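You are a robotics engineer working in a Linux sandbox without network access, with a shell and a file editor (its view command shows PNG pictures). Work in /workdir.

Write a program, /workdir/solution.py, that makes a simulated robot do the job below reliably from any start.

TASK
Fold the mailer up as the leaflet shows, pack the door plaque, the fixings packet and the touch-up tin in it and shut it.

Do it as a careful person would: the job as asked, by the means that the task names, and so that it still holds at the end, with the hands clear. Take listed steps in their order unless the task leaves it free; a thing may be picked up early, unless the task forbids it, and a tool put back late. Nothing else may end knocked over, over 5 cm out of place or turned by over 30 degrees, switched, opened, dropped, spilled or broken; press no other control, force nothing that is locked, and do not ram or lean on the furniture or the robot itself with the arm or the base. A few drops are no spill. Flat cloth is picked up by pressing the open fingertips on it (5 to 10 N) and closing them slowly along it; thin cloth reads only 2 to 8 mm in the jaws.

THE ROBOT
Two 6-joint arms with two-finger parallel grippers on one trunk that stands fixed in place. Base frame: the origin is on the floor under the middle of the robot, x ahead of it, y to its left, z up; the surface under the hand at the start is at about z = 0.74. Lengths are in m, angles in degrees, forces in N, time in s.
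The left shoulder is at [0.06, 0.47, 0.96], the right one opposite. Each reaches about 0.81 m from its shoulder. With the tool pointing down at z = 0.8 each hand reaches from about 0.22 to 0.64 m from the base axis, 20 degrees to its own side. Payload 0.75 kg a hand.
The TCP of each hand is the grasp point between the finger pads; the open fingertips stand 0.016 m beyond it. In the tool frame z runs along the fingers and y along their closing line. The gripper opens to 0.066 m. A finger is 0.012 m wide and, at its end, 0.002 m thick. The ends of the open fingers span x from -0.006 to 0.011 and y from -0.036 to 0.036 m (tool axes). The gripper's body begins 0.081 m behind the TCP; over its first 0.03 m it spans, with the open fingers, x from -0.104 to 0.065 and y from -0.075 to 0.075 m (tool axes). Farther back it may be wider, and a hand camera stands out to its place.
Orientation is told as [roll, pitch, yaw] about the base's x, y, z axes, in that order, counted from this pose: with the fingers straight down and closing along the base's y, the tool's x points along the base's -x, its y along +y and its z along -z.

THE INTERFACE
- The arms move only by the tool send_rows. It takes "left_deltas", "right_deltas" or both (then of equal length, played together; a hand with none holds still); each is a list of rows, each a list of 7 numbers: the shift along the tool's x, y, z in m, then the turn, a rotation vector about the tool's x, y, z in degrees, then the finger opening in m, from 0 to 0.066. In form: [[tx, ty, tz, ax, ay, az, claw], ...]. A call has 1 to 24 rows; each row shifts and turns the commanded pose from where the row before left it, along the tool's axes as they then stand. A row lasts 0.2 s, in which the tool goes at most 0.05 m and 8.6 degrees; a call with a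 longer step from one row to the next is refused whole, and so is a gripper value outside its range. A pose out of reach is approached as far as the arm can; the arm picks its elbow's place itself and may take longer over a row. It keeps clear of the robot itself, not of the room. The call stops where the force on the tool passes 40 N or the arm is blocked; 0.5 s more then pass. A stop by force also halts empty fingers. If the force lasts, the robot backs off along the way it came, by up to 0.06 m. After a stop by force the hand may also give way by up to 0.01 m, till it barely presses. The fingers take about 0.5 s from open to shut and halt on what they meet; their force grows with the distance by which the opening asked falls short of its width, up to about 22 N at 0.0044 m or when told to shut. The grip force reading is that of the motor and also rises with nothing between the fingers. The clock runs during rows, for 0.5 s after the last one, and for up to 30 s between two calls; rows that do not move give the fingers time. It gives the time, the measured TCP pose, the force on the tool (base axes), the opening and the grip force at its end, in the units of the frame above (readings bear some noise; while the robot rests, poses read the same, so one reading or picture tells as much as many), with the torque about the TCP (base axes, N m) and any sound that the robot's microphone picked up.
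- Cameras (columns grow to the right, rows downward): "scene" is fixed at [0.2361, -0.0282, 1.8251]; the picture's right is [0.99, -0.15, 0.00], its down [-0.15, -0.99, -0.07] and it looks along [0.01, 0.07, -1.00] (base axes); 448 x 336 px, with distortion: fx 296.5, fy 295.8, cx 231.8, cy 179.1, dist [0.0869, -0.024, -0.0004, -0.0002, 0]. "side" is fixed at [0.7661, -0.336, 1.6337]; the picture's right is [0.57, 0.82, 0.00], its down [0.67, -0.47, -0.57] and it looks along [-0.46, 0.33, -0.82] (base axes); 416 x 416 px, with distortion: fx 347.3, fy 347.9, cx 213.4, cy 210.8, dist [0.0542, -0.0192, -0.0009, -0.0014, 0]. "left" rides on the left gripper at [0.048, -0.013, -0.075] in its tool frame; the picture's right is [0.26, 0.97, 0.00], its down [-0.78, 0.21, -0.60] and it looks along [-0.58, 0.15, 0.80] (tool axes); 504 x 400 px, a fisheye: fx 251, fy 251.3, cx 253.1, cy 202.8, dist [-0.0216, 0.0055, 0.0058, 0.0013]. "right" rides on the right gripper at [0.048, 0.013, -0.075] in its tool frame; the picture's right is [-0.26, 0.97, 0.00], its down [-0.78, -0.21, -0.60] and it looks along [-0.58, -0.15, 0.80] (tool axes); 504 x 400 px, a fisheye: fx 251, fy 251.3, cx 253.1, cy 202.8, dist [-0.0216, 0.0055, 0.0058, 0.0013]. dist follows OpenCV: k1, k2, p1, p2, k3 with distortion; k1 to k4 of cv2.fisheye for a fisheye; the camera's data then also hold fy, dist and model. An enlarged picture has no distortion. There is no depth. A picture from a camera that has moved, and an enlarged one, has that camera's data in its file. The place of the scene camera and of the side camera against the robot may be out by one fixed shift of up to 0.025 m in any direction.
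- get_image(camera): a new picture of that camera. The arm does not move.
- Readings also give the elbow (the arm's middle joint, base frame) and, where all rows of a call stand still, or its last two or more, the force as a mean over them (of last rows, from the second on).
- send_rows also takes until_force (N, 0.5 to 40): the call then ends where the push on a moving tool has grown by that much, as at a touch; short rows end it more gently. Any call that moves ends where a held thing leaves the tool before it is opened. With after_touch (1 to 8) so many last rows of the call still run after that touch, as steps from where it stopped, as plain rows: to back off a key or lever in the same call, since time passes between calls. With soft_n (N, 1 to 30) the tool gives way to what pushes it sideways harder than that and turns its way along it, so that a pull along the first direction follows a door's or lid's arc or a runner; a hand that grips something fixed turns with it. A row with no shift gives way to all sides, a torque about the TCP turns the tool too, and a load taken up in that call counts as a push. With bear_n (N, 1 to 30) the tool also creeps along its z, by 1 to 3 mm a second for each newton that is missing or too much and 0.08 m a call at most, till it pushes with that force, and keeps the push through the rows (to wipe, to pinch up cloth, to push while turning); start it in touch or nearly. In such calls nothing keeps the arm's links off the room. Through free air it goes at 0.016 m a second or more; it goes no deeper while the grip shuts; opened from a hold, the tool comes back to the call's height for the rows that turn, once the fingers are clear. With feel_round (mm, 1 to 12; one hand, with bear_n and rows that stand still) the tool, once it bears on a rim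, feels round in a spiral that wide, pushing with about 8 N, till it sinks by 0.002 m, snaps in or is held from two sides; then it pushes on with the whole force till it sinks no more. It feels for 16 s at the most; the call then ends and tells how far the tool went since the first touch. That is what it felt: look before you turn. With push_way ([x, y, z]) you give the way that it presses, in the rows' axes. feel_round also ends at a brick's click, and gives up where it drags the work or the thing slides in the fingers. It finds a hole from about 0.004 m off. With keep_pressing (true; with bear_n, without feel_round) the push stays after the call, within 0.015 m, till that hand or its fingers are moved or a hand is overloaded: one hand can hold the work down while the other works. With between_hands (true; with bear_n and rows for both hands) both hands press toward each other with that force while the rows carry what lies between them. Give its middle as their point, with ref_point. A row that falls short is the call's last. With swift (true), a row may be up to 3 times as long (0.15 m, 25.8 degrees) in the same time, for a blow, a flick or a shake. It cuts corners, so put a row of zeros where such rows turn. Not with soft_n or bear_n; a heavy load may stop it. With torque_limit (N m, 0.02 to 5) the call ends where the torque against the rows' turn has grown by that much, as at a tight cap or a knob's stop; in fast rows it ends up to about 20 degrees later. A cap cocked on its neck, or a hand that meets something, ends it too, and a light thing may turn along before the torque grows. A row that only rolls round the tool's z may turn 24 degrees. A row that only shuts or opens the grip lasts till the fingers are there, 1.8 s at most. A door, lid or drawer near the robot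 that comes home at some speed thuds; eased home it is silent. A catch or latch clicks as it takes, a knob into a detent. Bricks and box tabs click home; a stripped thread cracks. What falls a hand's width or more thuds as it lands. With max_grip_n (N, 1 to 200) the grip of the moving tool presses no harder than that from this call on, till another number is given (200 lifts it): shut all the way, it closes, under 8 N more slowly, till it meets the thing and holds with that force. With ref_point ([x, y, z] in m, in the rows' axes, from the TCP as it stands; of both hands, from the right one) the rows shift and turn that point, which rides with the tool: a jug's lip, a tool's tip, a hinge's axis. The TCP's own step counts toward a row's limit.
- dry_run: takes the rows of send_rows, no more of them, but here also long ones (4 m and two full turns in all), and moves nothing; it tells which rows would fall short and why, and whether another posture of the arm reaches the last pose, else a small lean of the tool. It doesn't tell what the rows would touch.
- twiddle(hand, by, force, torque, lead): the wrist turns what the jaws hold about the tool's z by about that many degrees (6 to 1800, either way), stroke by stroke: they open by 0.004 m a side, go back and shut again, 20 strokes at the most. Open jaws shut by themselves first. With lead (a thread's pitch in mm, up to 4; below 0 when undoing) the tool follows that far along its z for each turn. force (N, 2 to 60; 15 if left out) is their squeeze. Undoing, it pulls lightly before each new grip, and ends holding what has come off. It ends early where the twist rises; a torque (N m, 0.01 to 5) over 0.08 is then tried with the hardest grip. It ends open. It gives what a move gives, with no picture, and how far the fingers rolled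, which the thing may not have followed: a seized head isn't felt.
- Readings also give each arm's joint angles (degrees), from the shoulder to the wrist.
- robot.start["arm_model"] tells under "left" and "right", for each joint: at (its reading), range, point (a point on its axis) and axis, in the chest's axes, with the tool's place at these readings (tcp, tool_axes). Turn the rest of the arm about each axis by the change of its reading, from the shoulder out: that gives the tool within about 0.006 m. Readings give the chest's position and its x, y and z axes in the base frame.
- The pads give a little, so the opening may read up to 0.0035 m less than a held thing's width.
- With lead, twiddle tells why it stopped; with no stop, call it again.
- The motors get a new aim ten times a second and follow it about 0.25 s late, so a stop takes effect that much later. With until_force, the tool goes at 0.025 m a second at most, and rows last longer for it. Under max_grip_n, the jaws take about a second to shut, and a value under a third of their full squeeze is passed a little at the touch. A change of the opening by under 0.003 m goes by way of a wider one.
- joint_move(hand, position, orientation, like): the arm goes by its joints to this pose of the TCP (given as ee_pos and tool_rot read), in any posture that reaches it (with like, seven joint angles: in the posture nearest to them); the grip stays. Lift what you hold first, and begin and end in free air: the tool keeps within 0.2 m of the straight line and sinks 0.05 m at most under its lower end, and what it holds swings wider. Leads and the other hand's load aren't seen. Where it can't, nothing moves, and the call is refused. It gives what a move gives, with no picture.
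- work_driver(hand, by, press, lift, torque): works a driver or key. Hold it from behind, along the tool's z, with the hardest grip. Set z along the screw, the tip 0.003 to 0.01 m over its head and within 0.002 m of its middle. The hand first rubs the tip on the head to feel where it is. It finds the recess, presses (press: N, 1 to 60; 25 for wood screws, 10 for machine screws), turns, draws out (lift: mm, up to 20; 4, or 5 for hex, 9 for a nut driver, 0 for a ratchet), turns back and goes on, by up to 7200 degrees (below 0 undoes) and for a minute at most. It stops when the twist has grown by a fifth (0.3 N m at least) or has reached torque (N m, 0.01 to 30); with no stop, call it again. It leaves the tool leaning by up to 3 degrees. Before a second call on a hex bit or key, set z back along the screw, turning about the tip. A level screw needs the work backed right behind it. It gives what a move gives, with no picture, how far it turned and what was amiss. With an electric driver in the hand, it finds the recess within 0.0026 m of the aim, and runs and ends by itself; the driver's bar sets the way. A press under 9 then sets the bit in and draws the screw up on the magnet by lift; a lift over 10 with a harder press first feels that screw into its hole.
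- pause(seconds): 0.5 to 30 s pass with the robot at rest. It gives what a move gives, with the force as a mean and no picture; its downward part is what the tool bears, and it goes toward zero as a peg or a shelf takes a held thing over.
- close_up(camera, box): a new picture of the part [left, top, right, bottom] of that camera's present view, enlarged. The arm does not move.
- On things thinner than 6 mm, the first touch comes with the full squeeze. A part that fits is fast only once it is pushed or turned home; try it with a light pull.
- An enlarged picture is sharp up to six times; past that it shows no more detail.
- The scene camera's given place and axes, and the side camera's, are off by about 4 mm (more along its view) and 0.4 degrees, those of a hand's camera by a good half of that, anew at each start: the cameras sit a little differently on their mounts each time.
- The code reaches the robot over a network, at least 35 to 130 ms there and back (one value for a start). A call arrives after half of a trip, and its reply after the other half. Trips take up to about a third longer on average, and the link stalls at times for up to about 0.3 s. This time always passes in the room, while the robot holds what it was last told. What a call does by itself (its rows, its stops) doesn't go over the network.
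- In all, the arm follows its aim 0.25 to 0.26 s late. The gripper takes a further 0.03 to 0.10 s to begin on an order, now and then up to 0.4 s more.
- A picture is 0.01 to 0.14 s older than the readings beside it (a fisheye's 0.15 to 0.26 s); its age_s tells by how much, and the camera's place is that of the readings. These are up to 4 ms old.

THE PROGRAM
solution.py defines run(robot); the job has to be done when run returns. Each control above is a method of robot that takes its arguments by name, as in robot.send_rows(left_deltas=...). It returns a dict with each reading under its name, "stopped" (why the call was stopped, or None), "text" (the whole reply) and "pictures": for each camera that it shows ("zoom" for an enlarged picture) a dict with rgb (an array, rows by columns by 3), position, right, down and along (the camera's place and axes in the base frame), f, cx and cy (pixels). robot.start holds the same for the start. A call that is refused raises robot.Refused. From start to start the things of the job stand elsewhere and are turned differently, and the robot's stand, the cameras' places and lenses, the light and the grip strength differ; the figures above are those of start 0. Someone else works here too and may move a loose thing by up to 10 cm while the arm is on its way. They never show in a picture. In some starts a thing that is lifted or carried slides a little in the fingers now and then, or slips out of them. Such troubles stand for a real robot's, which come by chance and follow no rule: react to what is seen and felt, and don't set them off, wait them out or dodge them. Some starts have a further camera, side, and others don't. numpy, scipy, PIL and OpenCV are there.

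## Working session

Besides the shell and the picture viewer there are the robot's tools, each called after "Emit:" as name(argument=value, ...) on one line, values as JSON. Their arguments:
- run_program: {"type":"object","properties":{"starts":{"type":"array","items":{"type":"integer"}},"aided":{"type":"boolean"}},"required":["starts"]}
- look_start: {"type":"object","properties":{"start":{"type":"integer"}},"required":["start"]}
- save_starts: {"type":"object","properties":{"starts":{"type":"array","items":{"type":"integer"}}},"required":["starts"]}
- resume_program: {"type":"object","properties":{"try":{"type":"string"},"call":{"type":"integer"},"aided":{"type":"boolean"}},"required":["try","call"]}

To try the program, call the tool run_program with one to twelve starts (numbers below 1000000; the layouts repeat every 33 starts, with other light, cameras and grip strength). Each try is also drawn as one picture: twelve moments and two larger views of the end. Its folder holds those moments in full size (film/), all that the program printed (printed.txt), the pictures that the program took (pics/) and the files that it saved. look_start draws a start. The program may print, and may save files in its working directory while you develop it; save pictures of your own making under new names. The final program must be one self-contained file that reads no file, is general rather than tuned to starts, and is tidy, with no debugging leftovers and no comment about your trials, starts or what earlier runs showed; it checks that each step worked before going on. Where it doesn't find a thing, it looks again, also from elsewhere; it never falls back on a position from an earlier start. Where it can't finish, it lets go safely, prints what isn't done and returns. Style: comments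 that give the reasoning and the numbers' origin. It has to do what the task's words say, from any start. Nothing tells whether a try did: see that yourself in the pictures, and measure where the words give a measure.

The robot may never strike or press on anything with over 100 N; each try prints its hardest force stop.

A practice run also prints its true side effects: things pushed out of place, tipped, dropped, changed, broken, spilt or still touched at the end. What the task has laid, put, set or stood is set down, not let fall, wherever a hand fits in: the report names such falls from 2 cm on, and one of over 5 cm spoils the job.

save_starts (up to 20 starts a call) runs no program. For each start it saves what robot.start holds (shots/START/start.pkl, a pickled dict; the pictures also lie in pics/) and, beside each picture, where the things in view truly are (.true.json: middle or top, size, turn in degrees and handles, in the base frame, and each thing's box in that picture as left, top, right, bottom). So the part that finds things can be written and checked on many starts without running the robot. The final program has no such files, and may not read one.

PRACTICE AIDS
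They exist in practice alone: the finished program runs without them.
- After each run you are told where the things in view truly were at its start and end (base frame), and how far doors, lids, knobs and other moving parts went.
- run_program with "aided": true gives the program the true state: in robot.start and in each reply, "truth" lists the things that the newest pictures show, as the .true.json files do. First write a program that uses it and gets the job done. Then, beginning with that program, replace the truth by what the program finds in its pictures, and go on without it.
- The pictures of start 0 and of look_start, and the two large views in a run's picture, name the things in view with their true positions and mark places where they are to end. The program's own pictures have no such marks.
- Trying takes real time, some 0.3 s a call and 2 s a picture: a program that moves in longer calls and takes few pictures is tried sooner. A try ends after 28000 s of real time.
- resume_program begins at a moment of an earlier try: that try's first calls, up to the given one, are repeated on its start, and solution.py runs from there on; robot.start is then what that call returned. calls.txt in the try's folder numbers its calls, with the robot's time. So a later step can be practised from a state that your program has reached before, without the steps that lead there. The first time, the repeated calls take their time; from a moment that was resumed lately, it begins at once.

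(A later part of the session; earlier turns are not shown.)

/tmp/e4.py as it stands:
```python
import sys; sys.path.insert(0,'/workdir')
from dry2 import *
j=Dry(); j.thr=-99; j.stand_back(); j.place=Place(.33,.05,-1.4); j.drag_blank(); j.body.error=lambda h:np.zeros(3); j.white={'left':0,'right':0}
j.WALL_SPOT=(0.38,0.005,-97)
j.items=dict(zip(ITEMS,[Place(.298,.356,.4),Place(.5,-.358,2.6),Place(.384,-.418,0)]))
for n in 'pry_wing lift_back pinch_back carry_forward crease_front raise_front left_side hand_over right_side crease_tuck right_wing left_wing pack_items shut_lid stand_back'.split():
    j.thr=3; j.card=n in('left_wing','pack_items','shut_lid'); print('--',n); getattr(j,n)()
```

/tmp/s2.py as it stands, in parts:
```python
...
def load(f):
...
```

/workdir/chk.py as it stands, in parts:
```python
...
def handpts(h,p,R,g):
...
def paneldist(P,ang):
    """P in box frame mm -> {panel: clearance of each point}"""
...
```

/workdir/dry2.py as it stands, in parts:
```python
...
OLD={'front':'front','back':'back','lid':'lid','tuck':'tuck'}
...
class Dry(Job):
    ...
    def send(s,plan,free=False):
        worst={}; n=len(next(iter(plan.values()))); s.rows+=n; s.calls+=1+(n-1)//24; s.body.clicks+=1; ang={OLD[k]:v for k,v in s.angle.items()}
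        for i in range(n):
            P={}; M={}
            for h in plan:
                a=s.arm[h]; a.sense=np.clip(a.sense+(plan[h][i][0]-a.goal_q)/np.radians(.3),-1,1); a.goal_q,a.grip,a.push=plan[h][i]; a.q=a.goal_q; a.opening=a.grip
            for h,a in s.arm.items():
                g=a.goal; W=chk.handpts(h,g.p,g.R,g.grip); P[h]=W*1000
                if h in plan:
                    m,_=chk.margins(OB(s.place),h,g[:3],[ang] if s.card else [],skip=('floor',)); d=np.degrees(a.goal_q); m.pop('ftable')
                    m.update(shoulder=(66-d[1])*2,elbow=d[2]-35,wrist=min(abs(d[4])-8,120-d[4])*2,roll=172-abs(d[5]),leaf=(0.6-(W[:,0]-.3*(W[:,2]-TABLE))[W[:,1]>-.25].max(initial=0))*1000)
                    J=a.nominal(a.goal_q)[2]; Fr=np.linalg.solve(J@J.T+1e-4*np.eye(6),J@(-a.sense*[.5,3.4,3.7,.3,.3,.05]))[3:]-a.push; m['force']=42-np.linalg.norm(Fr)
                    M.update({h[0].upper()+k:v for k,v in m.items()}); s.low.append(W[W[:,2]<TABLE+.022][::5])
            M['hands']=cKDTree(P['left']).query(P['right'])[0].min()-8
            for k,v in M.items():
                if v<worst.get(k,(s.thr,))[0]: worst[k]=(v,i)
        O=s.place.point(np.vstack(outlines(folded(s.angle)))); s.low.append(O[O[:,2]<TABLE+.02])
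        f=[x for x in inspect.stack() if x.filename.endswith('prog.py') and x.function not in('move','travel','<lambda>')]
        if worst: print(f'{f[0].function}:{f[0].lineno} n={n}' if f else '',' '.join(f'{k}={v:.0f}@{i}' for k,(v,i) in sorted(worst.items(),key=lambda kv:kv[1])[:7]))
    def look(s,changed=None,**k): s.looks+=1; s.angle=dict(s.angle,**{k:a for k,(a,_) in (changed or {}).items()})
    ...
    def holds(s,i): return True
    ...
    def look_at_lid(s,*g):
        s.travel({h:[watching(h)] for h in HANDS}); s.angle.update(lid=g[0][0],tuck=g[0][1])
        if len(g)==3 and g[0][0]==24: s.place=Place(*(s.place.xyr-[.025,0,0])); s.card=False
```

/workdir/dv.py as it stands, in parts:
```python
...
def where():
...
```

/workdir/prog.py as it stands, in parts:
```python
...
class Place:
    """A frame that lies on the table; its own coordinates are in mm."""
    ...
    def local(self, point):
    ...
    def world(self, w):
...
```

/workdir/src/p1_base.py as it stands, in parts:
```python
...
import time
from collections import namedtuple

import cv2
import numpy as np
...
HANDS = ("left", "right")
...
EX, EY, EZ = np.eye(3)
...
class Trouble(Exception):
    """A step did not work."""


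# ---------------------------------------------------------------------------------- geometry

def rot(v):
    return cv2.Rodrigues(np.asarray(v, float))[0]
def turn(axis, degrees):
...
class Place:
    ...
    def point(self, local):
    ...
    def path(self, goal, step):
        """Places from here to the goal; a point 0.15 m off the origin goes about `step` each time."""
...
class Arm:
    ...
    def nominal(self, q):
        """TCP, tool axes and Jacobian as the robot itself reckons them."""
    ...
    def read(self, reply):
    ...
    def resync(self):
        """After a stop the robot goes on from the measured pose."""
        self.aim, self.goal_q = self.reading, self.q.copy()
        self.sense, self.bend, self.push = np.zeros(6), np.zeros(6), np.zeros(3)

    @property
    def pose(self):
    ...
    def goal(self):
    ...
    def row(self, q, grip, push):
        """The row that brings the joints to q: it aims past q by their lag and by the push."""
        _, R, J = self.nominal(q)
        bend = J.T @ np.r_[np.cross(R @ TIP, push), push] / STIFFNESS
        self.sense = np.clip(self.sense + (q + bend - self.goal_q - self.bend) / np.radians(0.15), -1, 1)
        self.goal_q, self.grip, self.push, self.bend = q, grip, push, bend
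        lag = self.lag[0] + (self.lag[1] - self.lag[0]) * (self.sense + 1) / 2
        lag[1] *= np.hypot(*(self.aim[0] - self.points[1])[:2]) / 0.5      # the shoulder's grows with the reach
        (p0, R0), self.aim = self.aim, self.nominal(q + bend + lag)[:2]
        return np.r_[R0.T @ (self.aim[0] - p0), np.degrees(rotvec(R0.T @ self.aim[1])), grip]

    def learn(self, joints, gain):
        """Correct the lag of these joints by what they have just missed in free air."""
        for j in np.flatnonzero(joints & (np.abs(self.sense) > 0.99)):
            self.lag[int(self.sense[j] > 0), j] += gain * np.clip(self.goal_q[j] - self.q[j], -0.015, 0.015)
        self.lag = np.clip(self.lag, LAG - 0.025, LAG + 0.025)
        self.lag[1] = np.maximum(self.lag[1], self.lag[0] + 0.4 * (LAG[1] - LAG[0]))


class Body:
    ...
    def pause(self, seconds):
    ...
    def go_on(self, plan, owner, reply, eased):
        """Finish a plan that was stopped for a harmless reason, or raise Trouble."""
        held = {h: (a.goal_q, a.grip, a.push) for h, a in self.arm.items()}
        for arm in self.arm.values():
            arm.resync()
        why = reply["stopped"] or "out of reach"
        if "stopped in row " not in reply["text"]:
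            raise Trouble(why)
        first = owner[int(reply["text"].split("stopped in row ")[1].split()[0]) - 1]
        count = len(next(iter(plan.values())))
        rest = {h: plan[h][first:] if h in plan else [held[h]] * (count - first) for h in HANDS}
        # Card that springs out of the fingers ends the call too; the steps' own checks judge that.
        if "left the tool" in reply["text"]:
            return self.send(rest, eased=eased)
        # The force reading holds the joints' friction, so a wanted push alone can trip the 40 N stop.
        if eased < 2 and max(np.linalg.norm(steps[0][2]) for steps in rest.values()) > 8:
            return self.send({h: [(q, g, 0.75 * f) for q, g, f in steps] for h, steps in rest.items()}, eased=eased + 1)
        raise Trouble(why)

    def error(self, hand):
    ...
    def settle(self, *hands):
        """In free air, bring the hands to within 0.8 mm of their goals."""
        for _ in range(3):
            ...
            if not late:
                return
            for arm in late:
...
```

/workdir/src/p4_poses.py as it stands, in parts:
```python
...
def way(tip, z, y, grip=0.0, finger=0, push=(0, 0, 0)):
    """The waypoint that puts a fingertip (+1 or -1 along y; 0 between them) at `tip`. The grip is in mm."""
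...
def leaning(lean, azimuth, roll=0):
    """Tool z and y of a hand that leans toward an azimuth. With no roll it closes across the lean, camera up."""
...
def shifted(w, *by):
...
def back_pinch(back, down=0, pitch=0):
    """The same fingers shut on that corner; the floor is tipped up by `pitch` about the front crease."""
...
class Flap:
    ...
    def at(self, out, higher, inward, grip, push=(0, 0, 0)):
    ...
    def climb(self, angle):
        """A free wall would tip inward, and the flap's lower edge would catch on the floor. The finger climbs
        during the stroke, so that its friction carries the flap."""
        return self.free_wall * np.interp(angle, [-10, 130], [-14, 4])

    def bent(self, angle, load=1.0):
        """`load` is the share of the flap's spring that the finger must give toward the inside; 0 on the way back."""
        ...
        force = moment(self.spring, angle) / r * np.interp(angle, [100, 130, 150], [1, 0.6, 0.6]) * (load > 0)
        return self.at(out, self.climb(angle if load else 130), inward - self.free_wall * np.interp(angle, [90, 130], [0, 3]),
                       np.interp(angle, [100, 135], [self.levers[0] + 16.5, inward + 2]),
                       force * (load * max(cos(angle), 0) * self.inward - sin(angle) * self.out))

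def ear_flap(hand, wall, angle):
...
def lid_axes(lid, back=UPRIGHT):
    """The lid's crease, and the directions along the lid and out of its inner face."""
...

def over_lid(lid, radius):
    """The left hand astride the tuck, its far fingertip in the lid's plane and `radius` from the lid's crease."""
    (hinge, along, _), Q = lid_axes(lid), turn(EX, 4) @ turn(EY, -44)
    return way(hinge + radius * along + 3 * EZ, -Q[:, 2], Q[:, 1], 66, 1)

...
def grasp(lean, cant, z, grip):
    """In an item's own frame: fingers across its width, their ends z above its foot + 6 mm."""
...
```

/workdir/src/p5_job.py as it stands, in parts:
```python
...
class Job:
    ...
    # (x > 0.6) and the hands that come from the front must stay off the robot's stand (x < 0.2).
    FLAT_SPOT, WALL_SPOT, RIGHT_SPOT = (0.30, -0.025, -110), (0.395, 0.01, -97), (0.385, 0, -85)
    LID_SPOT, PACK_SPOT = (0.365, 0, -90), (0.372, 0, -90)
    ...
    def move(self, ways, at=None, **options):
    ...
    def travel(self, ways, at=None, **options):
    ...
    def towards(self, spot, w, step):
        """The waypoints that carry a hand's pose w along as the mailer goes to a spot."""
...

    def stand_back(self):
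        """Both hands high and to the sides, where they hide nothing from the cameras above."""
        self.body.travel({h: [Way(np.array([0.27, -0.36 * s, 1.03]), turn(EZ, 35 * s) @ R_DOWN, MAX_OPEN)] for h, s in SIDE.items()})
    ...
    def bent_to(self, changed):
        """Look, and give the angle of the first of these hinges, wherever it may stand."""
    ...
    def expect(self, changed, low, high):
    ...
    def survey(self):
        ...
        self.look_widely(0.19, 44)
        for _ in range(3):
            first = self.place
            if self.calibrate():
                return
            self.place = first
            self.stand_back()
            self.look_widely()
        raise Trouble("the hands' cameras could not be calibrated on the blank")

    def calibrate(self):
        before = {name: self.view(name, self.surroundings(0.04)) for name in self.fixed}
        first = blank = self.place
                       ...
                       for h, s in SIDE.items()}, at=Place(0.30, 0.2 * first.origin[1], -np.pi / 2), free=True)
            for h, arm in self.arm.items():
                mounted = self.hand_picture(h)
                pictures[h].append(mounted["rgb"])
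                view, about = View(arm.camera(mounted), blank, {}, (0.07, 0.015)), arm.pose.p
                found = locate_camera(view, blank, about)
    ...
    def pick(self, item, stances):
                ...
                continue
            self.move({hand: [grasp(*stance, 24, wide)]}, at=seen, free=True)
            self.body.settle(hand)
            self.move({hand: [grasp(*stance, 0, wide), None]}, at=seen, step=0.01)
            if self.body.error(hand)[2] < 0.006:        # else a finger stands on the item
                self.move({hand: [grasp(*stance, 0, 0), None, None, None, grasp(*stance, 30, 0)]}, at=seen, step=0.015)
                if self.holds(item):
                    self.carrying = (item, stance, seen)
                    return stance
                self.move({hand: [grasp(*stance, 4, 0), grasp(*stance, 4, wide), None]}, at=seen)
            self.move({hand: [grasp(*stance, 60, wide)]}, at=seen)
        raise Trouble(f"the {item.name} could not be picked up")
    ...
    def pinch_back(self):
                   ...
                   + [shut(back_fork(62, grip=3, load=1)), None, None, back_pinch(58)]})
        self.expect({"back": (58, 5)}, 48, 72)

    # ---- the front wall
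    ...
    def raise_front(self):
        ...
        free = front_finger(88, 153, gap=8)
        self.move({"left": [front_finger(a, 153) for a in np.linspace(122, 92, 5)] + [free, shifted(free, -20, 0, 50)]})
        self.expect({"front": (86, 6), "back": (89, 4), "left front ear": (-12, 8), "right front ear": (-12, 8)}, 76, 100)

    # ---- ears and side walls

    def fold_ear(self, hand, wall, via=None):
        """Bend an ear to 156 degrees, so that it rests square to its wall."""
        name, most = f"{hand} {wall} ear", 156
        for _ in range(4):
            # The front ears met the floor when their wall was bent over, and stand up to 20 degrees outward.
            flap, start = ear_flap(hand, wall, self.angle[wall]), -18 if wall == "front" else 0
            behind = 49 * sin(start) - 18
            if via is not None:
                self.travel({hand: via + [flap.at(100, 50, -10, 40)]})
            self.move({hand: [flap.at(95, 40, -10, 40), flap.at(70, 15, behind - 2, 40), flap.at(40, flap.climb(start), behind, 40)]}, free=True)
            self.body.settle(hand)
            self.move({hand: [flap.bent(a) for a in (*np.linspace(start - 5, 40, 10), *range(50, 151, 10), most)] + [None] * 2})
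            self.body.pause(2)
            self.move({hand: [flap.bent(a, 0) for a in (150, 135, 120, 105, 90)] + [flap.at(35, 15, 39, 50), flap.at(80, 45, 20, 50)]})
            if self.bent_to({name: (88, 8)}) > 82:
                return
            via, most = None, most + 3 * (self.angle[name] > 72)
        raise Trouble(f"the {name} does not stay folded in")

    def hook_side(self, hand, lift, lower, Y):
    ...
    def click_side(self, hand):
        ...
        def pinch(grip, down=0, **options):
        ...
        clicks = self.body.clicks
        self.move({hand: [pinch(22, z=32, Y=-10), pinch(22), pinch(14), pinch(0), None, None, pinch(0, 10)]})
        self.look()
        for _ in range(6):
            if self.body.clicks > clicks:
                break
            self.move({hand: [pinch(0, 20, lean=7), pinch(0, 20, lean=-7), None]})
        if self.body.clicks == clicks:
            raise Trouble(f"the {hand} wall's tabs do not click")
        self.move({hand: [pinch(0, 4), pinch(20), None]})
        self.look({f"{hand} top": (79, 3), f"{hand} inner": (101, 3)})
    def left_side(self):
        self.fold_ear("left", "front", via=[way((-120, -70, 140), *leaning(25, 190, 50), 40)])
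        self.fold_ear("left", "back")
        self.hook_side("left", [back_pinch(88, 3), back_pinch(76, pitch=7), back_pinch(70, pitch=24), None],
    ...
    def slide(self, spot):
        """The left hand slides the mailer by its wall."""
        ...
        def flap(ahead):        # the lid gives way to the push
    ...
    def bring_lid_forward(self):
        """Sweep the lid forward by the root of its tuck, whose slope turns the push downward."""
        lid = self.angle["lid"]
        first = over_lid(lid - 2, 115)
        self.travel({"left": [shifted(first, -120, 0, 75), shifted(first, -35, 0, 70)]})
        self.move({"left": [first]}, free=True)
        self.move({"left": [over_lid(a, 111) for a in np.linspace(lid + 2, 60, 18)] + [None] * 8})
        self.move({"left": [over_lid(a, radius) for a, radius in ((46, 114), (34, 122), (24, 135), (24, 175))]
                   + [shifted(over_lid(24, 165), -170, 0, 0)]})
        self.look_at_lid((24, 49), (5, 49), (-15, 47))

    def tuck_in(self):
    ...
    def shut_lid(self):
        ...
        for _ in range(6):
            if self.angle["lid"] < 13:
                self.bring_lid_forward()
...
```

```bash
cd /workdir; cat src/p3_items.py; cat chk.py | head -70; cat tools/build.sh
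```

```text
# --------------------------------------------------------------------------- the things to pack

# Size in mm; the lean of the hand that packs it; where it goes in the mailer (mm) and how it is turned there.
# The plaque covers most of the floor, so the other two go on top of it. Each lean keeps the gripper's
# body off the walls and the lid.
Item = namedtuple("Item", "name hand length width lean berth berth_turn")
ITEM_HEIGHT = 16
ITEMS = (Item("door plaque", "left", 110, 55, -12, (0, -1, 3.5), 0),
         Item("fixings packet", "right", 65, 40, -20, (-31, -3, 19.5), 180),
         Item("touch-up tin", "right", 46, 46, 10, (32, 0, 19.5), -90))


def item_outline(item, grow=0):
    a, b = item.length / 2 + grow, item.width / 2 + grow
    if a == b:
        return np.array([[a * cos(t), a * sin(t), 0] for t in range(0, 360, 20)])
    return np.array([[a, b, 0], [0, b, 0], [-a, b, 0], [-a, -b, 0], [0, -b, 0], [a, -b, 0]])


def item_evidence(view, item, table_uv):
    """Maps of the item's own colour (blue, yellow, red), of white (print, glare) and of the brown table.

    Colours are taken against the table's, seen at the pixels `table_uv`: white is often too bright to show the cast.
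    """
    r, g, b = np.log(view.colour).transpose(2, 0, 1)
    red, yellow = r - g, g - b
    seen = np.stack([sample(m, table_uv).ravel() for m in (red, yellow, view.card)], 1)
    brown = seen[(seen[:, 2] < 0) & (seen[:, 0] > 0.1) & (seen[:, 1] > 0.1)]
    usual = np.median(brown, 0) if len(brown) > 200 else (0.3, 0.33)
    red, yellow = red - usual[0], yellow - usual[1]         # white now lies at about -0.3 in both
    own = {"door plaque": (red + yellow < -0.9) & (b > -2.2),
           "fixings packet": (yellow - red > 0.2) & (red < -0.02) & (g > -1.3),
           "touch-up tin": (red - yellow > 0.22) & (yellow < 0) & (red > -0.1) & (r > -1.4)}[item.name]
    return own.astype(np.float32), ((view.card > 0) & ~own).astype(np.float32), ((view.card < 0) & ~own).astype(np.float32)


def find_item(view, item, middle, reach, hidden, foot=0.0):
    """The item's place within `reach` (x, y) of `middle` and a score up to 1, or None.

    `hidden` are polygons (the mailer) whose white says nothing; `foot` is the height in mm that it lies at.
    """
    cam, cell = view.cam, 0.002
    xs, ys = (np.arange(m - r - 0.07, m + r + 0.07, cell) for m, r in zip(middle, reach))
    grid = np.stack([*np.meshgrid(xs, ys), np.full((len(ys), len(xs)), TABLE + (foot + ITEM_HEIGHT) / 1000)], -1)
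    uv = project(cam, grid.reshape(-1, 3)).reshape(len(ys), len(xs), 2)
    own, white, table = item_evidence(view, item, uv)
    white *= 1 - cv2.dilate(fill(cam, hidden, white.shape), np.ones((5, 5)))
    # White counts for the item only next to its own colour: the grey arms look like dim white.
    near = cv2.dilate(cv2.morphologyEx(np.nan_to_num(sample(own, uv)).round(), cv2.MORPH_OPEN, np.ones((2, 2))), np.ones((15, 15)))
    inside = np.nan_to_num(sample(own - table, uv) + (0.3 + 0.4 * near) * sample(white, uv))
    around = np.nan_to_num(sample(own + white, uv))
    best = (0.3, None)
    for yaw in np.radians(np.arange(0, 180 if item.length > item.width else 1, 6)):
        shape, wider = np.zeros((2, 81, 81), np.float32)
        for mask, grow in ((shape, 0), (wider, 12)):
            cv2.fillPoly(mask, [np.round((item_outline(item, grow) @ rot([0, 0, yaw]).T)[:, :2] / 1000 / cell + 40).astype(np.int32)], 1)
        ring = wider - shape
        score = (cv2.filter2D(inside, -1, shape / shape.sum()) - cv2.filter2D(around, -1, ring / ring.sum()))[35:-35, 35:-35]
        score[:, xs[35:-35] < 0.22] = 0         # the table ends there
        j, i = np.unravel_index(score.argmax(), score.shape)
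        if score[j, i] > best[0]:
            best = (score[j, i], Place(xs[i + 35], ys[j + 35], yaw))
    score, rough = best
    if rough is None:
        return None
    # The side faces show too, so the fine fit is of the whole body's outline.
    body = np.vstack([item_outline(item) + [0, 0, foot + z] for z in (0, ITEM_HEIGHT)])
    evidence = own + white - table

    def overlap(x):
        hull = cv2.convexHull(np.round(project(cam, Place(*(rough.xyr + x)).point(body)) * 8).astype(np.int32))
        return float(np.sum(evidence * cv2.fillConvexPoly(np.zeros(evidence.shape, np.uint8), hull, 1, shift=3)))

    x = climb(overlap, np.zeros(3), np.array([0.002, 0.002, 0.04]), (1, 0.5, 0.25))[0]
    return Place(*(rough.xyr + x)), score
"""offline reach / clearance checks"""
import os; os.environ['OPENBLAS_NUM_THREADS']='1'
from dev import *
from scipy.spatial import cKDTree
def boxpts(x,y,z,d=5):
    g=[np.linspace(a,b,max(2,int((b-a)/d)+1)) for a,b in(x,y,z)]
    P=np.stack(np.meshgrid(*g),-1).reshape(-1,3)
    on=np.any([(P[:,i]==g[i][0])|(P[:,i]==g[i][-1]) for i in range(3)],0); return P[on]
def finger():
    P=[]
    for h in np.r_[0:30:2,30:85:4]:
        w=np.interp(h,[0,46,60,85],[4.7,19.5,27,27]); cx=np.interp(h,[0,46],[3,1.5])
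        yi=np.interp(h,[0,60,85],[0,6,6]); yo=np.interp(h,[0,47,55,85],[2.1,24,25.5,25.5]); wo=np.interp(h,[0,31,60,85],[4.7,12,20,20])
        for t in np.linspace(-1,1,7): P+=[[cx+t*w,yi,16.3-h],[cx+t*wo,yo,16.3-h]]
        for s in(1,-1):
            for t in(.33,.66): P.append([cx+s*(w+(wo-w)*t),yi+(yo-yi)*t,16.3-h])
    return np.array(P)
FING=finger()
def BODY(h):
    s=-1 if h=='left' else 1
    return np.vstack([boxpts((-20,20),(-73,73),(-105,-72),7),boxpts((42,65),(s*13-14,s*13+14),(-95,-64),7),boxpts((20,55),(-10,10),(-120,-95),9),
      boxpts((-104,-55),(-23,23),(-135,-84),8),boxpts((-60,-20),(-20,20),(-150,-110),9),boxpts((-30,30),(-38,38),(-200,-105),10)])
BODYS={h:BODY(h) for h in HANDS}
def handpts(h,p,R,g):
    F=FING+[0,g*500,0]; return p+np.vstack([F,F*[1,-1,1],BODYS[h]])@R.T/1000
TIPMASK=np.r_[FING[:,2]>12,FING[:,2]>12,np.zeros(len(BODYS['left']),bool)]
DM={}
for k,p in PANELS.items():
    lo=p['poly'].min(0)-40; n=((p['poly'].max(0)+40-lo)*2).astype(int); im=np.full(n[::-1],255,np.uint8); cv2.fillPoly(im,[np.round((p['poly']-lo)*2).astype(np.int32)],0)
    DM[k]=(lo,n-1,cv2.distanceTransform(im,cv2.DIST_L2,5)/2)
FC={}
def paneldist(P,ang):
    """P in box frame mm -> {panel: clearance of each point}"""
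    out={}; key=tuple(sorted(ang.items()))
    if key not in FC: FC[key]=fold(ang)
    if ang.get('nose'): P=(P-[0,-54,1.5])@rot([np.radians(ang['nose']),0,0])+[0,-54,1.5]
    if ang.get('pitch'): P=(P-[0,54,1.5])@rot([-np.radians(ang['pitch']),0,0])+[0,54,1.5]
    for k,M in FC[key].items():
        Q=(P-([0,0,1.5]+M[:3,3]))@M[:3,:3]; lo,n,D=DM[k]; i=np.clip((Q[:,:2]-lo)*2+.5,0,n).astype(int)
        out[k]=np.hypot(D[i[:,1],i[:,0]],np.maximum(np.abs(Q[:,2])-1.5,0))
    return out
START=pickle.load(open('/workdir/shots/27/start.pkl','rb'))
ARMS={h:Arm(h,START) for h in HANDS}
def check(box,ang,tag='',near=8,q0=None,**poses):
    s=f'{tag:10s}'; P={}
    for h,(p,R,g,*_) in poses.items():
        a=ARMS[h]; q=a.q
        p0,R0,_=a.fk(q); dr=rotvec(R0.T@R)
        for t in np.linspace(0,1,8)[1:]:
            if q is not None: q=a.ik(p0+(p-p0)*t,R0@rot(dr*t),q)
        s+=f' {h[0].upper()}:'+('NOIK' if q is None else str(np.degrees(q).round().astype(int).tolist()).replace(' ','')+('LIM' if np.any(q<a.limits[:,0]+.05)|np.any(q>a.limits[:,1]-.05) else ''))
        W=handpts(h,p,R,g); P[h]=(W-box.o)@box.R*1000
        s+=f' lowbody{P[h][2*len(FING):,2].min():.0f}'
        for k,d in paneldist(P[h],ang).items():
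            m=d[~TIPMASK].min()
            if m<near and not (k=='floor' and m>3): s+=f' {k}={m:.0f}'
    if len(P)==2: s+=f' | hands {cKDTree(P["left"]).query(P["right"])[0].min():.0f}'
    print(s); return P
def picture(scenes,out='/workdir/view/a.png',sc=.9):
    rows=[]
    for P,ang in scenes:
        ims=[]
        for u,v,o in(((1,0,0),(0,1,0),(270,290)),((1,0,0),(0,0,1),(270,400)),((0,1,0),(0,0,1),(240,400))):
            im=np.full((int(440*sc),int(540*sc),3),255,np.uint8); pr=lambda Q:(np.stack([Q@u+o[0],o[1]-Q@v],1)*sc).astype(int)
            for h,c in(('left',(200,120,0)),('right',(0,120,230))):
                for x,y in pr(P[h]) if h in P else []: cv2.circle(im,(int(x),int(y)),1,c,-1)
            for k,M in fold(ang).items():
                Q=np.c_[PANELS[k]['poly'],np.zeros(len(PANELS[k]['poly']))]@M[:3,:3].T+M[:3,3]+[0,0,1.5]; cv2.polylines(im,[pr(Q).astype(np.int32)],True,(0,0,0),1,cv2.LINE_AA)
            ims.append(im)
        rows.append(np.hstack(ims))
#!/bin/bash
cd /workdir && cat src/p*.py > prog.py && python3 -c "import prog"
```

```bash
cd /workdir; cp -r src /tmp/src_110; cat > /tmp/ed1.py <<'E'
def sub(f,*pairs):
    f='/workdir/src/'+f; s=open(f).read()
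    for a,b in zip(pairs[::2],pairs[1::2]):
        assert s.count(a)==1,(s.count(a),a); s=s.replace(a,b)
    open(f,'w').write(s)
E
cat > /tmp/c1.py <<'E'
import sys; sys.path.insert(0,'/tmp')
from ed1 import sub
sub('p1_base.py',
'from collections import namedtuple\n','from collections import namedtuple\nfrom contextlib import contextmanager, suppress\n',
'''    """A step did not work."""
''','''    """A step did not work."""


class Blocked(Trouble):
    """The robot stopped a move because the hand met something."""
''',
'''        self.sense, self.bend, self.push = np.zeros(6), np.zeros(6), np.zeros(3)
''','''        self.sense, self.bend, self.push = np.zeros(6), np.zeros(6), np.zeros(3)
        self.lead, self.scale = np.zeros(6), np.ones(6)
''',
'''        lag = self.lag[0] + (self.lag[1] - self.lag[0]) * (self.sense + 1) / 2
        lag[1] *= np.hypot(*(self.aim[0] - self.points[1])[:2]) / 0.5      # the shoulder's grows with the reach
        (p0, R0), self.aim = self.aim, self.nominal(q + bend + lag)[:2]
''','''        self.scale[1] = np.hypot(*(self.aim[0] - self.points[1])[:2]) / 0.5        # the shoulder's lag grows with the reach
        self.lead = self.scale * (self.lag[0] + (self.lag[1] - self.lag[0]) * (self.sense + 1) / 2)
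        (p0, R0), self.aim = self.aim, self.nominal(q + bend + self.lead)[:2]
''',
'''        """Correct the lag of these joints by what they have just missed in free air."""
        for j in np.flatnonzero(joints & (np.abs(self.sense) > 0.99)):
            self.lag[int(self.sense[j] > 0), j] += gain * np.clip(self.goal_q[j] - self.q[j], -0.015, 0.015)
''','''        """Correct the lag of these joints toward what they show now, after a move in free air."""
        shown = (self.goal_q + self.lead - self.q) / self.scale
        for j in np.flatnonzero(joints & (np.abs(self.sense) > 0.99)):
            side = int(self.sense[j] > 0)
            self.lag[side, j] += gain * np.clip(shown[j] - self.lag[side, j], -0.015, 0.015)
''',
'''        if "stopped in row " not in reply["text"]:
            raise Trouble(why)
''','''        if "stopped in row " not in reply["text"]:
            raise Blocked(why)
''',
'''eased=eased + 1)
        raise Trouble(why)
''','''eased=eased + 1)
        raise Blocked(why)
''',
'''        for _ in range(3):
            late = [self.arm[h] for h in hands if np.linalg.norm(self.error(h)) > 0.0008]
            if not late:
                return
            for arm in late:
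                e = arm.goal_q - arm.q
                off = np.abs(e) > np.radians([0.05, 0.05, 0.08, 0.15, 0.12, 0.3])
                arm.learn(off & (e * arm.sense > 0), 0.9)
                arm.sense = np.where(off, np.sign(e), arm.sense)
            self.send({arm.name: [(arm.goal_q, arm.grip, arm.push)] * 2 for arm in late})
''','''        lags = {h: self.arm[h].lag.copy() for h in hands}
        for _ in range(4):
            late = [self.arm[h] for h in hands if np.linalg.norm(self.error(h)) > 0.001]
            if not late:
                return
            for arm in late:
                e = arm.goal_q - arm.q
                off = np.abs(e) > np.radians([0.05, 0.05, 0.08, 0.15, 0.12, 0.3])
                arm.learn(off, 0.9)
                arm.sense = np.where(off, np.sign(e), arm.sense)
            self.send({arm.name: [(arm.goal_q, arm.grip, arm.push)] * 2 for arm in late})
        for h in hands:
            if np.linalg.norm(self.error(h)) > 0.004:       # it leans on something, which says nothing of its lag
                self.arm[h].lag = lags[h]
''','within 0.8 mm','within 1 mm')
sub('p4_poses.py',
'''        """A free wall would tip inward, and the flap's lower edge would catch on the floor. The finger climbs
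        during the stroke, so that its friction carries the flap."""
        return self.free_wall * np.interp(angle, [-10, 130], [-14, 4])
''','''        """A free wall would tip inward at first, and the flap's lower edge would catch on the floor. The finger
        climbs meanwhile, so that its friction carries the flap; later on that would bend the wall outward."""
        return self.free_wall * np.interp(angle, [-10, 80, 130], [-14, -2, -4])
''',
'''        return self.at(out, self.climb(angle if load else 130), inward - self.free_wall * np.interp(angle, [90, 130], [0, 3]),
                       np.interp(angle, [100, 135], [self.levers[0] + 16.5, inward + 2]),
''','''        # The other finger passes the wall's edge well clear of it, then comes in to back the wall.
        grip = np.interp(angle, [102, 126], [self.levers[0] + 22, inward + 2])
        return self.at(out, self.climb(angle if load else 130), inward - self.free_wall * np.interp(angle, [90, 130], [0, 3]), grip,
''',
'''def over_lid(lid, radius):
    """The left hand astride the tuck, its far fingertip in the lid's plane and `radius` from the lid's crease."""
    (hinge, along, _), Q = lid_axes(lid), turn(EX, 4) @ turn(EY, -44)
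''','''def on_wall(z, force=0):
    """The right hand's shut fingers lie across the top of the right wall, in front of the wing's path."""
    return way((82, -42, z), *leaning(52, -4), push=(0, 0, -force))


def over_lid(lid, radius):
    """The left hand astride the tuck, its far fingertip in the lid's plane and `radius` from the lid's crease."""
    (hinge, along, _), Q = lid_axes(lid), turn(EX, np.interp(lid, [0, 35], [4, -8])) @ turn(EY, -44)
''')
sub('p5_job.py',
'(0.395, 0.01, -97)','(0.403, 0.01, -97)',
'''    def stand_back(self):
''','''    def back_out(self, hand):
        """Open the fingers a little and draw them back the way they point."""
        arm = self.arm[hand]
        w = arm.goal._replace(grip=arm.opening + 0.012, push=np.zeros(3))
        self.body.move({hand: [w, None, None, w._replace(p=w.p - 0.05 * w.R[:, 2] + 0.02 * EZ)]})

    @contextmanager
    def guarded(self, hand):
        """If the hand is blocked in these moves, it backs out while the other holds on. The next look judges the rest."""
        other = HANDS[hand == "left"]
        try:
            holding = self.arm[other].goal
            yield
        except Blocked:
            self.back_out(hand)
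            self.body.move({other: [holding]})

    def stand_back(self):
''',
# pick
'''            self.move({hand: [grasp(*stance, 24, wide)]}, at=seen, free=True)
            self.body.settle(hand)
            self.move({hand: [grasp(*stance, 0, wide), None]}, at=seen, step=0.01)
            if self.body.error(hand)[2] < 0.006:        # else a finger stands on the item
                self.move({hand: [grasp(*stance, 0, 0), None, None, None, grasp(*stance, 30, 0)]}, at=seen, step=0.015)
                if self.holds(item):
                    self.carrying = (item, stance, seen)
                    return stance
                self.move({hand: [grasp(*stance, 4, 0), grasp(*stance, 4, wide), None]}, at=seen)
''','''            with self.guarded(hand):
                self.move({hand: [grasp(*stance, 24, wide)]}, at=seen, free=True)
                self.body.settle(hand)
                self.move({hand: [grasp(*stance, 0, wide), None]}, at=seen, step=0.008)
                if self.body.error(hand)[2] < 0.006:        # else a finger stands on the item
                    self.move({hand: [grasp(*stance, 0, 0), None, None, None, grasp(*stance, 30, 0)]}, at=seen, step=0.015)
                    if self.holds(item):
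                        self.carrying = (item, stance, seen)
                        return stance
                    self.move({hand: [grasp(*stance, 4, 0), grasp(*stance, 4, wide), None]}, at=seen)
''',
# pinch back
'''        self.expect({"back": (58, 5)}, 48, 72)
''','''        self.expect({"back": (57, 4), "lid": (-5, 9), "right wing": (4, 7)}, 44, 72)
        if self.arm["right"].opening < 0.001:
            raise Trouble("the fingers missed the back wall")
''',
# raise front
'''[free, shifted(free, -20, 0, 50)]})
        self.expect({"front": (86, 6), "back": (89, 4), "left front ear": (-12, 8), "right front ear": (-12, 8)}, 76, 100)
''','''[free, shifted(free, -20, 0, 50)]})
        self.travel({"left": [way((-120, -70, 140), *leaning(25, 190, 50), 40), ear_flap("left", "front", 86).at(100, 50, -10, 40)]})
        self.expect({"front": (86, 4), "back": (88, 5), "left front ear": (-15, 6), "right front ear": (-15, 6)}, 76, 100)
        if self.angle["back"] < 84:     # the mailer slid away under the push
            self.move({"right": [back_pinch(92, 14), None]})
            self.look({"back": (87, 4)})
''',
# ears
'''    def fold_ear(self, hand, wall, via=None):
        """Bend an ear to 156 degrees, so that it rests square to its wall."""
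        name, most = f"{hand} {wall} ear", 156
        for _ in range(4):
''','''    def fold_ear(self, hand, wall, via=None):
        """Bend an ear to 156 degrees, so that it rests square to its wall."""
        name, most = f"{hand} {wall} ear", 156
        for again in range(4):
            if again:
                self.put_back(hand)
''',
'''            self.move({hand: [flap.at(95, 40, -10, 40), flap.at(70, 15, behind - 2, 40), flap.at(40, flap.climb(start), behind, 40)]}, free=True)
            self.body.settle(hand)
            self.move({hand: [flap.bent(a) for a in (*np.linspace(start - 5, 40, 10), *range(50, 151, 10), most)] + [None] * 2})
            self.body.pause(2)
            self.move({hand: [flap.bent(a, 0) for a in (150, 135, 120, 105, 90)] + [flap.at(35, 15, 39, 50), flap.at(80, 45, 20, 50)]})
            if self.bent_to({name: (88, 8)}) > 82:
                return
            via, most = None, most + 3 * (self.angle[name] > 72)
        raise Trouble(f"the {name} does not stay folded in")
''','''            with self.guarded(hand):
                self.move({hand: [flap.at(95, 40, -10, 40), flap.at(70, 15, behind - 2, 40), flap.at(40, flap.climb(start), behind, 40)]})
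                self.body.settle(hand)
                self.move({hand: [flap.bent(a) for a in (*np.linspace(start - 5, 40, 10), 50, 60, 70, 80, 88)]})
                if flap.free_wall:      # far from the holding hand, this push turns the mailer by some degrees
                    self.look({name: (86, 6)})
                self.move({hand: [flap.bent(a) for a in (*range(96, 127, 6), 134, 142, 150, most)] + [None] * 2})
                self.body.pause(2)
                self.move({hand: [flap.bent(a, 0) for a in (150, 138, 126, 114, 102, 90)]})
                if flap.free_wall:      # the ear has bent its wall outward; the outer finger bends it back
                    back, forth = (flap.at(-12, 12, inward, 66) for inward in (60, 69))
                    self.move({hand: [flap.at(10, 5, 44, 60), flap.at(10, 12, 59, 66), back, forth] + [None] * 8 + [back, flap.at(12, 15, 58, 66)]})
                self.move({hand: [flap.at(35, 15, 39, 50)]})
            self.move({hand: [flap.at(80, 45, 20, 50)]})
            if self.bent_to({name: (88, 8)}) > 82:
                return
            via, most = None, most + 3 * (self.angle[name] > 72)
        raise Trouble(f"the {name} does not stay folded in")

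    def put_back(self, hand):
        """After a stroke of this hand has failed, the other takes the mailer back to where that stroke has room."""
        if hand == "right":
            return self.slide(self.RIGHT_SPOT)
        x, y, yaw = self.WALL_SPOT
        self.move({"right": [back_pinch(84, 2)]})
        self.move({"right": self.towards((x - 0.012, y, yaw), back_pinch(84, 2), 0.008) + [back_pinch(92, 14), None]})
        self.look({"back": (88, 4)}, loose=0.008)
''',
'''        self.fold_ear("left", "front", via=[way((-120, -70, 140), *leaning(25, 190, 50), 40)])
''','''        self.fold_ear("left", "front")
''',
# click
'''        self.move({hand: [pinch(22, z=32, Y=-10), pinch(22), pinch(14), pinch(0), None, None, pinch(0, 10)]})
        self.look()
        for _ in range(6):
            if self.body.clicks > clicks:
                break
            self.move({hand: [pinch(0, 20, lean=7), pinch(0, 20, lean=-7), None]})
        if self.body.clicks == clicks:
            raise Trouble(f"the {hand} wall's tabs do not click")
''','''        for rocked in range(20):
            if rocked % 4 == 0:     # the fingers slip down the wall as they rock, so they take it anew
                self.move({hand: ([pinch(0, 4), pinch(14), None] if rocked else [pinch(22, z=32, Y=-10), pinch(22), pinch(14)])
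                           + [pinch(0), None, None, pinch(0, 10)]})
                self.look()
            if self.body.clicks == clicks:
                with suppress(Blocked):
                    self.move({hand: [pinch(0, 20, lean=7), pinch(0, 20, lean=-7), None]})
            if self.body.clicks > clicks:
                break
        else:
            raise Trouble(f"the {hand} wall's tabs do not click")
''',
# lid
'''        """Sweep the lid forward by the root of its tuck, whose slope turns the push downward."""
        lid = self.angle["lid"]
        first = over_lid(lid - 2, 115)
        self.travel({"left": [shifted(first, -120, 0, 75), shifted(first, -35, 0, 70)]})
        self.move({"left": [first]}, free=True)
        self.move({"left": [over_lid(a, 111) for a in np.linspace(lid + 2, 60, 18)] + [None] * 8})
        self.move({"left": [over_lid(a, radius) for a, radius in ((46, 114), (34, 122), (24, 135), (24, 175))]
                   + [shifted(over_lid(24, 165), -170, 0, 0)]})
        self.look_at_lid((24, 49), (5, 49), (-15, 47))
''','''        """Sweep the lid to 60 degrees, so that it rests at about 30. The mailer would slide or tip if it were not held."""
        lid = self.angle["lid"]
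        first = over_lid(lid - 5, 108)
        self.travel({"left": [shifted(first, -120, 0, 80), shifted(first, -35, 0, 75)], "right": [shifted(on_wall(100), 40, 0, 0), on_wall(85)]})
        with self.guarded("left"):
            self.move({"left": [shifted(first, 0, 0, 12)], "right": [on_wall(78)]}, free=True)
            self.body.settle(*HANDS)
            self.move({"left": [first], "right": [on_wall(68), on_wall(68, 12), None]}, step=0.004)
            self.move({"left": [over_lid(a, np.interp(a, [10, 60], [100, 104])) for a in np.linspace(lid + 2, 60, 18)] + [None] * 8})
            self.move({"left": [over_lid(a, radius) for a, radius in ((46, 106), (34, 114), (24, 130), (24, 175))]})
        self.move({"left": [shifted(over_lid(24, 170), -170, 0, 0)], "right": [on_wall(70), on_wall(85), shifted(on_wall(100), 50, 0, 0)]})
        self.look_at_lid((28, 52), (8, 49), (-15, 47))
''',
'''            if self.angle["lid"] < 13:''','''            if self.angle["lid"] < 20:''',
'''        for h, arm in self.arm.items():
            w = arm.goal._replace(grip=arm.opening + 0.012)
            self.body.move({h: [w, None, None, w._replace(p=w.p - 0.06 * w.R[:, 2] + 0.02 * EZ)]})
        self.stand_back()''','''        for hand in HANDS:
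            self.back_out(hand)
        self.stand_back()''',
)
E
python3 /tmp/c1.py && tools/build.sh && sed -i "s/^j.WALL_SPOT=.*/j.WALL_SPOT=(0.388,0.005,-97)/" /tmp/e4.py && sed -i 's/g\[0\]\[0\]==24: s.place=Place(\*(s.place.xyr-\[.025,0,0\])); s.card=False/g[0][0]==28: s.card=False/' dry2.py && time python3 /tmp/e4.py 2>&1 | cut -c1-170
```

```text
-- pry_wing
pry_wing:1473 n=11 Lforce=-7@8
pry_wing:1477 n=9 Lforce=-3@7
-- lift_back
lift_back:1492 n=24 Lforce=-3@16
-- pinch_back
Traceback (most recent call last):
  File "/tmp/e4.py", line 7, in <module>
    j.thr=3; j.card=n in('left_wing','pack_items','shut_lid'); print('--',n); getattr(j,n)()
                                                                              ~~~~~~~~~~~~^^
  File "/workdir/prog.py", line 1518, in pinch_back
    raise Trouble("the fingers missed the back wall")
prog.Trouble: the fingers missed the back wall
real	0m1.999s
user	0m1.938s
sys	0m0.063s
```

```bash
cd /workdir; sed -i 's/a.opening=a.grip/a.opening=max(a.grip,.002)/' dry2.py; python3 /tmp/e4.py 2>&1 | cut -c1-170; cat > /tmp/e5.py <<'E'
import sys; sys.path.insert(0,'/workdir')
from dry2 import *
A={'front':84,'back':83}
for h in HANDS: A.update({f'{h} outer':90,f'{h} top':85,f'{h} inner':95,f'{h} back ear':90,f'{h} front ear':90,f'{h} wing':93})
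P=Place(.372,0,np.radians(-87))
for lid in(-23,0,20,35,45,55,62):
    ang={OLD[k]:v for k,v in dict(A,lid=lid,tuck=52).items()}; o=f'lid {lid}'; W={}
    for h,w in(('right',on_wall(68)),('left',over_lid(lid,np.interp(lid,[10,60],[100,104])))):
        g=P.world(w); W[h]=P.local(chk.handpts(h,g.p,g.R,g.grip))
        o+=f' | {h} '+' '.join(f'{k}={d.min():.0f}' for k,d in chk.paneldist(W[h],ang).items() if d.min()<12)
    print(o,'hands',cKDTree(W['left']).query(W['right'])[0].min().round())
w=on_wall(68); g=P.world(w); W=P.local(chk.handpts('right',g.p,g.R,0)); m=(W[:,0]>85)&(W[:,0]<95); print(w.R.round(2).tolist(),W[m][np.argsort(W[m][:,2])[:6]].round(1).tolist(), W[:,2].min())
E
python3 /tmp/e5.py
```

```text
-- pry_wing
pry_wing:1473 n=11 Lforce=-7@8
pry_wing:1477 n=9 Lforce=-3@7
-- lift_back
lift_back:1492 n=24 Lforce=-3@16
-- pinch_back
-- carry_forward
-- crease_front
-- raise_front
-- left_side
-- hand_over
-- right_side
-- crease_tuck
-- right_wing
-- left_wing
fold_wing:1706 n=27 Llid=0@13 LwingL=0@13
fold_wing:1708 n=10 Llid=0@0 LwingL=0@0
-- pack_items
set_down:1373 n=8 Llid=0@6
set_down:1375 n=8 Llid=0@0 Lfront=1@0
-- shut_lid
bring_lid_forward:1751 n=26 Ltuck=0@0
tuck_in:1765 n=2 Rforce=0@1
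tuck_in:1768 n=6 Rforce=0@0
tuck_in:1782 n=8 Rforce=2@3
-- stand_back
lid -23 | right front=11 outerR=1 topR=0 innerR=0 earFR=2 | left lid=0 tuck=0 hands 122.0
lid 0 | right front=11 outerR=1 topR=0 innerR=0 earFR=2 | left lid=0 tuck=0 hands 107.0
lid 20 | right front=11 outerR=1 topR=0 innerR=0 earFR=2 | left lid=0 tuck=0 hands 101.0
lid 35 | right front=11 outerR=1 topR=0 innerR=0 earFR=2 | left lid=0 tuck=0 hands 100.0
lid 45 | right front=11 outerR=1 topR=0 innerR=0 earFR=2 wingR=12 | left lid=0 tuck=0 hands 104.0
lid 55 | right front=11 outerR=1 topR=0 innerR=0 earFR=2 wingR=5 | left lid=0 tuck=0 hands 104.0
lid 62 | right front=11 outerR=1 topR=0 innerR=0 earFR=2 wingR=7 | left lid=0 tuck=0 hands 97.0
[[0.61, -0.07, -0.79], [-0.04, -1.0, 0.05], [-0.79, -0.0, -0.62]] [[85.0, -40.1, 64.3], [86.8, -42.5, 65.1], [86.8, -42.1, 65.1], [86.7, -43.5, 65.1], [86.9, -41.2, 65.1], [86.6, -44.4, 65.2]] 64.29634945804841
```

```bash
cd /workdir; cat > /tmp/c2.py <<'E'
import sys; sys.path.insert(0,'/tmp')
from ed1 import sub
sub('p5_job.py','"right": [on_wall(78)]}','"right": [on_wall(81)]}','[on_wall(68), on_wall(68, 12), None]','[on_wall(71), on_wall(71, 12), None]','[on_wall(70), on_wall(85), shifted','[on_wall(72), on_wall(88), shifted','0, 0), on_wall(85)]})','0, 0), on_wall(90)]})')
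E
python3 /tmp/c2.py; tools/build.sh; cat > /tmp/s3.py <<'E'
import os; os.environ['OPENBLAS_NUM_THREADS']='1'
import sys; sys.path.insert(0,'/workdir'); sys.path.insert(0,'/tmp')
from dv import *
from s2 import load
import multiprocessing as mp
cv2.setNumThreads(1)
_c=prog.climb
def one(f):
    d=pickle.load(open(f,'rb'))
    if d['kind']!='look' or not d['now']: return None
    d,views,place,ang,ch,loose=load(f); p=d['place']; out=[]
    for mode in (0,1):
        prog.climb=_c if mode==0 else (lambda s,x,*a:(x,0))
        t=time.time(); fit=prog._track0(views,place,ang,ch,loose,d['prior'][3].get('sought'))
        cams=[v.cam for v in views]
        out.append((np.linalg.norm(p.local(fit.place.origin)[:2]),fit.score,max([abs(fit.angles[k]-d['now'][k]) for k in ch if k in d['now'] and 'top' not in k and 'inner' not in k] or [0]),time.time()-t))
    return f,d['where'].split(':')[0],np.linalg.norm(place.local(p.origin)[:2]),out
import dv; prog._track0=dv._track
if __name__=='__main__':
    fs=sorted(glob.glob('/workdir/runs/110_*/look*.pkl'))
    R=[r for r in mp.Pool(2).map(one,fs) if r]; pickle.dump(R,open('/tmp/s3.pkl','wb'))
    for f,w,mv,(a,b) in R:
        if max(a[0],b[0])>3 or max(a[2],b[2])>6: print(f[14:],w,f'moved {mv:.0f}',np.round(a,1),np.round(b,1))
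    print(len(R),np.mean([r[3][0][3] for r in R]))
E
time python3 /tmp/s3.py
```

```text
110_start22/look041.pkl left_wing moved 2 [ 6.6 93.1  0.   0.5] [ 0.8 90.1  0.   0.3]
110_start22/look044.pkl pack moved 6 [ 8.1 60.4  0.   0.6] [ 7.7 66.1  0.   0.3]
110_start30/look030.pkl hand_over moved 9 [  0.9 192.7   0.7   0.4] [  6.7 -18.1   7.1   0.2]
110_start30/look037.pkl click_side moved 2 [ 3.4 79.1  0.   0.5] [ 1.6 83.   0.   0.3]
110_start31/look023.pkl hand_over moved 12 [  0.9 127.6   0.8   0.4] [ 5.1 -3.4  7.   0.3]
110_start33/look017.pkl raise_front moved 2 [  0.6 108.1   7.3   0.9] [  0.6 103.4   7.3   0.8]
110_start33/look018.pkl fold_ear moved 8 [  0.8 183.7   0.3   0.9] [  4.6 -70.6  63.9   0.8]
110_start38/look019.pkl raise_front moved 2 [  0.8 112.7  10.8   1. ] [  0.7 118.6  10.8   0.9]
110_start40/look013.pkl pinch_back moved 2 [  0.2 131.6  10.4   0.8] [  0.1 131.3  10.6   0.8]
110_start41/look016.pkl raise_front moved 4 [ 1.  42.8  4.7  1. ] [ 0.9 86.1 10.8  0.9]
110_start41/look020.pkl roll_side moved 5 [2.9 2.5 0.1 0.4] [3.4 2.4 0.1 0.2]
110_start45/look016.pkl raise_front moved 5 [  0.4 137.4  11.    1. ] [  0.4 139.7  11.    0.9]
110_start50/look041.pkl slide moved 4 [ 4.2 71.7  0.   0.5] [ 0.2 80.7  0.   0.3]
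110_start50/look051.pkl follow_mailer moved 6 [ 1.3 67.9  0.   0.5] [ 5.1 73.1  0.   0.3]
110_start50/look055.pkl follow_mailer moved 6 [ 0.8 92.1  0.   0.5] [ 5.5 54.1  0.   0.3]
110_start50/look059.pkl follow_mailer moved 6 [ 1.3 86.4  0.   0.5] [ 5.7 32.7  0.   0.3]
110_start61/look026.pkl fold_ear moved 19 [  0.6 233.4   0.3   1. ] [ 10.3 -68.8  61.9   0.8]
110_start9/look022.pkl raise_front moved 2 [  0.2 139.9   0.8   1. ] [  0.3 131.6   9.9   0.9]
110_start9/look030.pkl slide moved 10 [  1.  138.7   0.    0.5] [ 12.1 -25.5   0.    0.3]
110_start9/look034.pkl roll_side moved 2 [ 3.4 50.6  1.1  0.4] [ 3.  41.2  2.3  0.3]
110_start9/look039.pkl fold_wing moved 11 [  0.9 105.6   4.6   1.3] [ 10.2 -71.7  70.3   1.1]
110_start9/look040.pkl fold_wing moved 1 [  0.6 122.6   1.5   1.3] [ 1.  76.1  9.3  1.2]
243 0.637497182736181
real	2m42.458s
user	5m1.682s
sys	0m0.659s
```

```bash
cd /workdir; python3 tools/looks.py 0.8 1 runs/110_start22/look041.pkl runs/110_start22/look044.pkl runs/110_start50/look041.pkl
```

```text
(no output)
```

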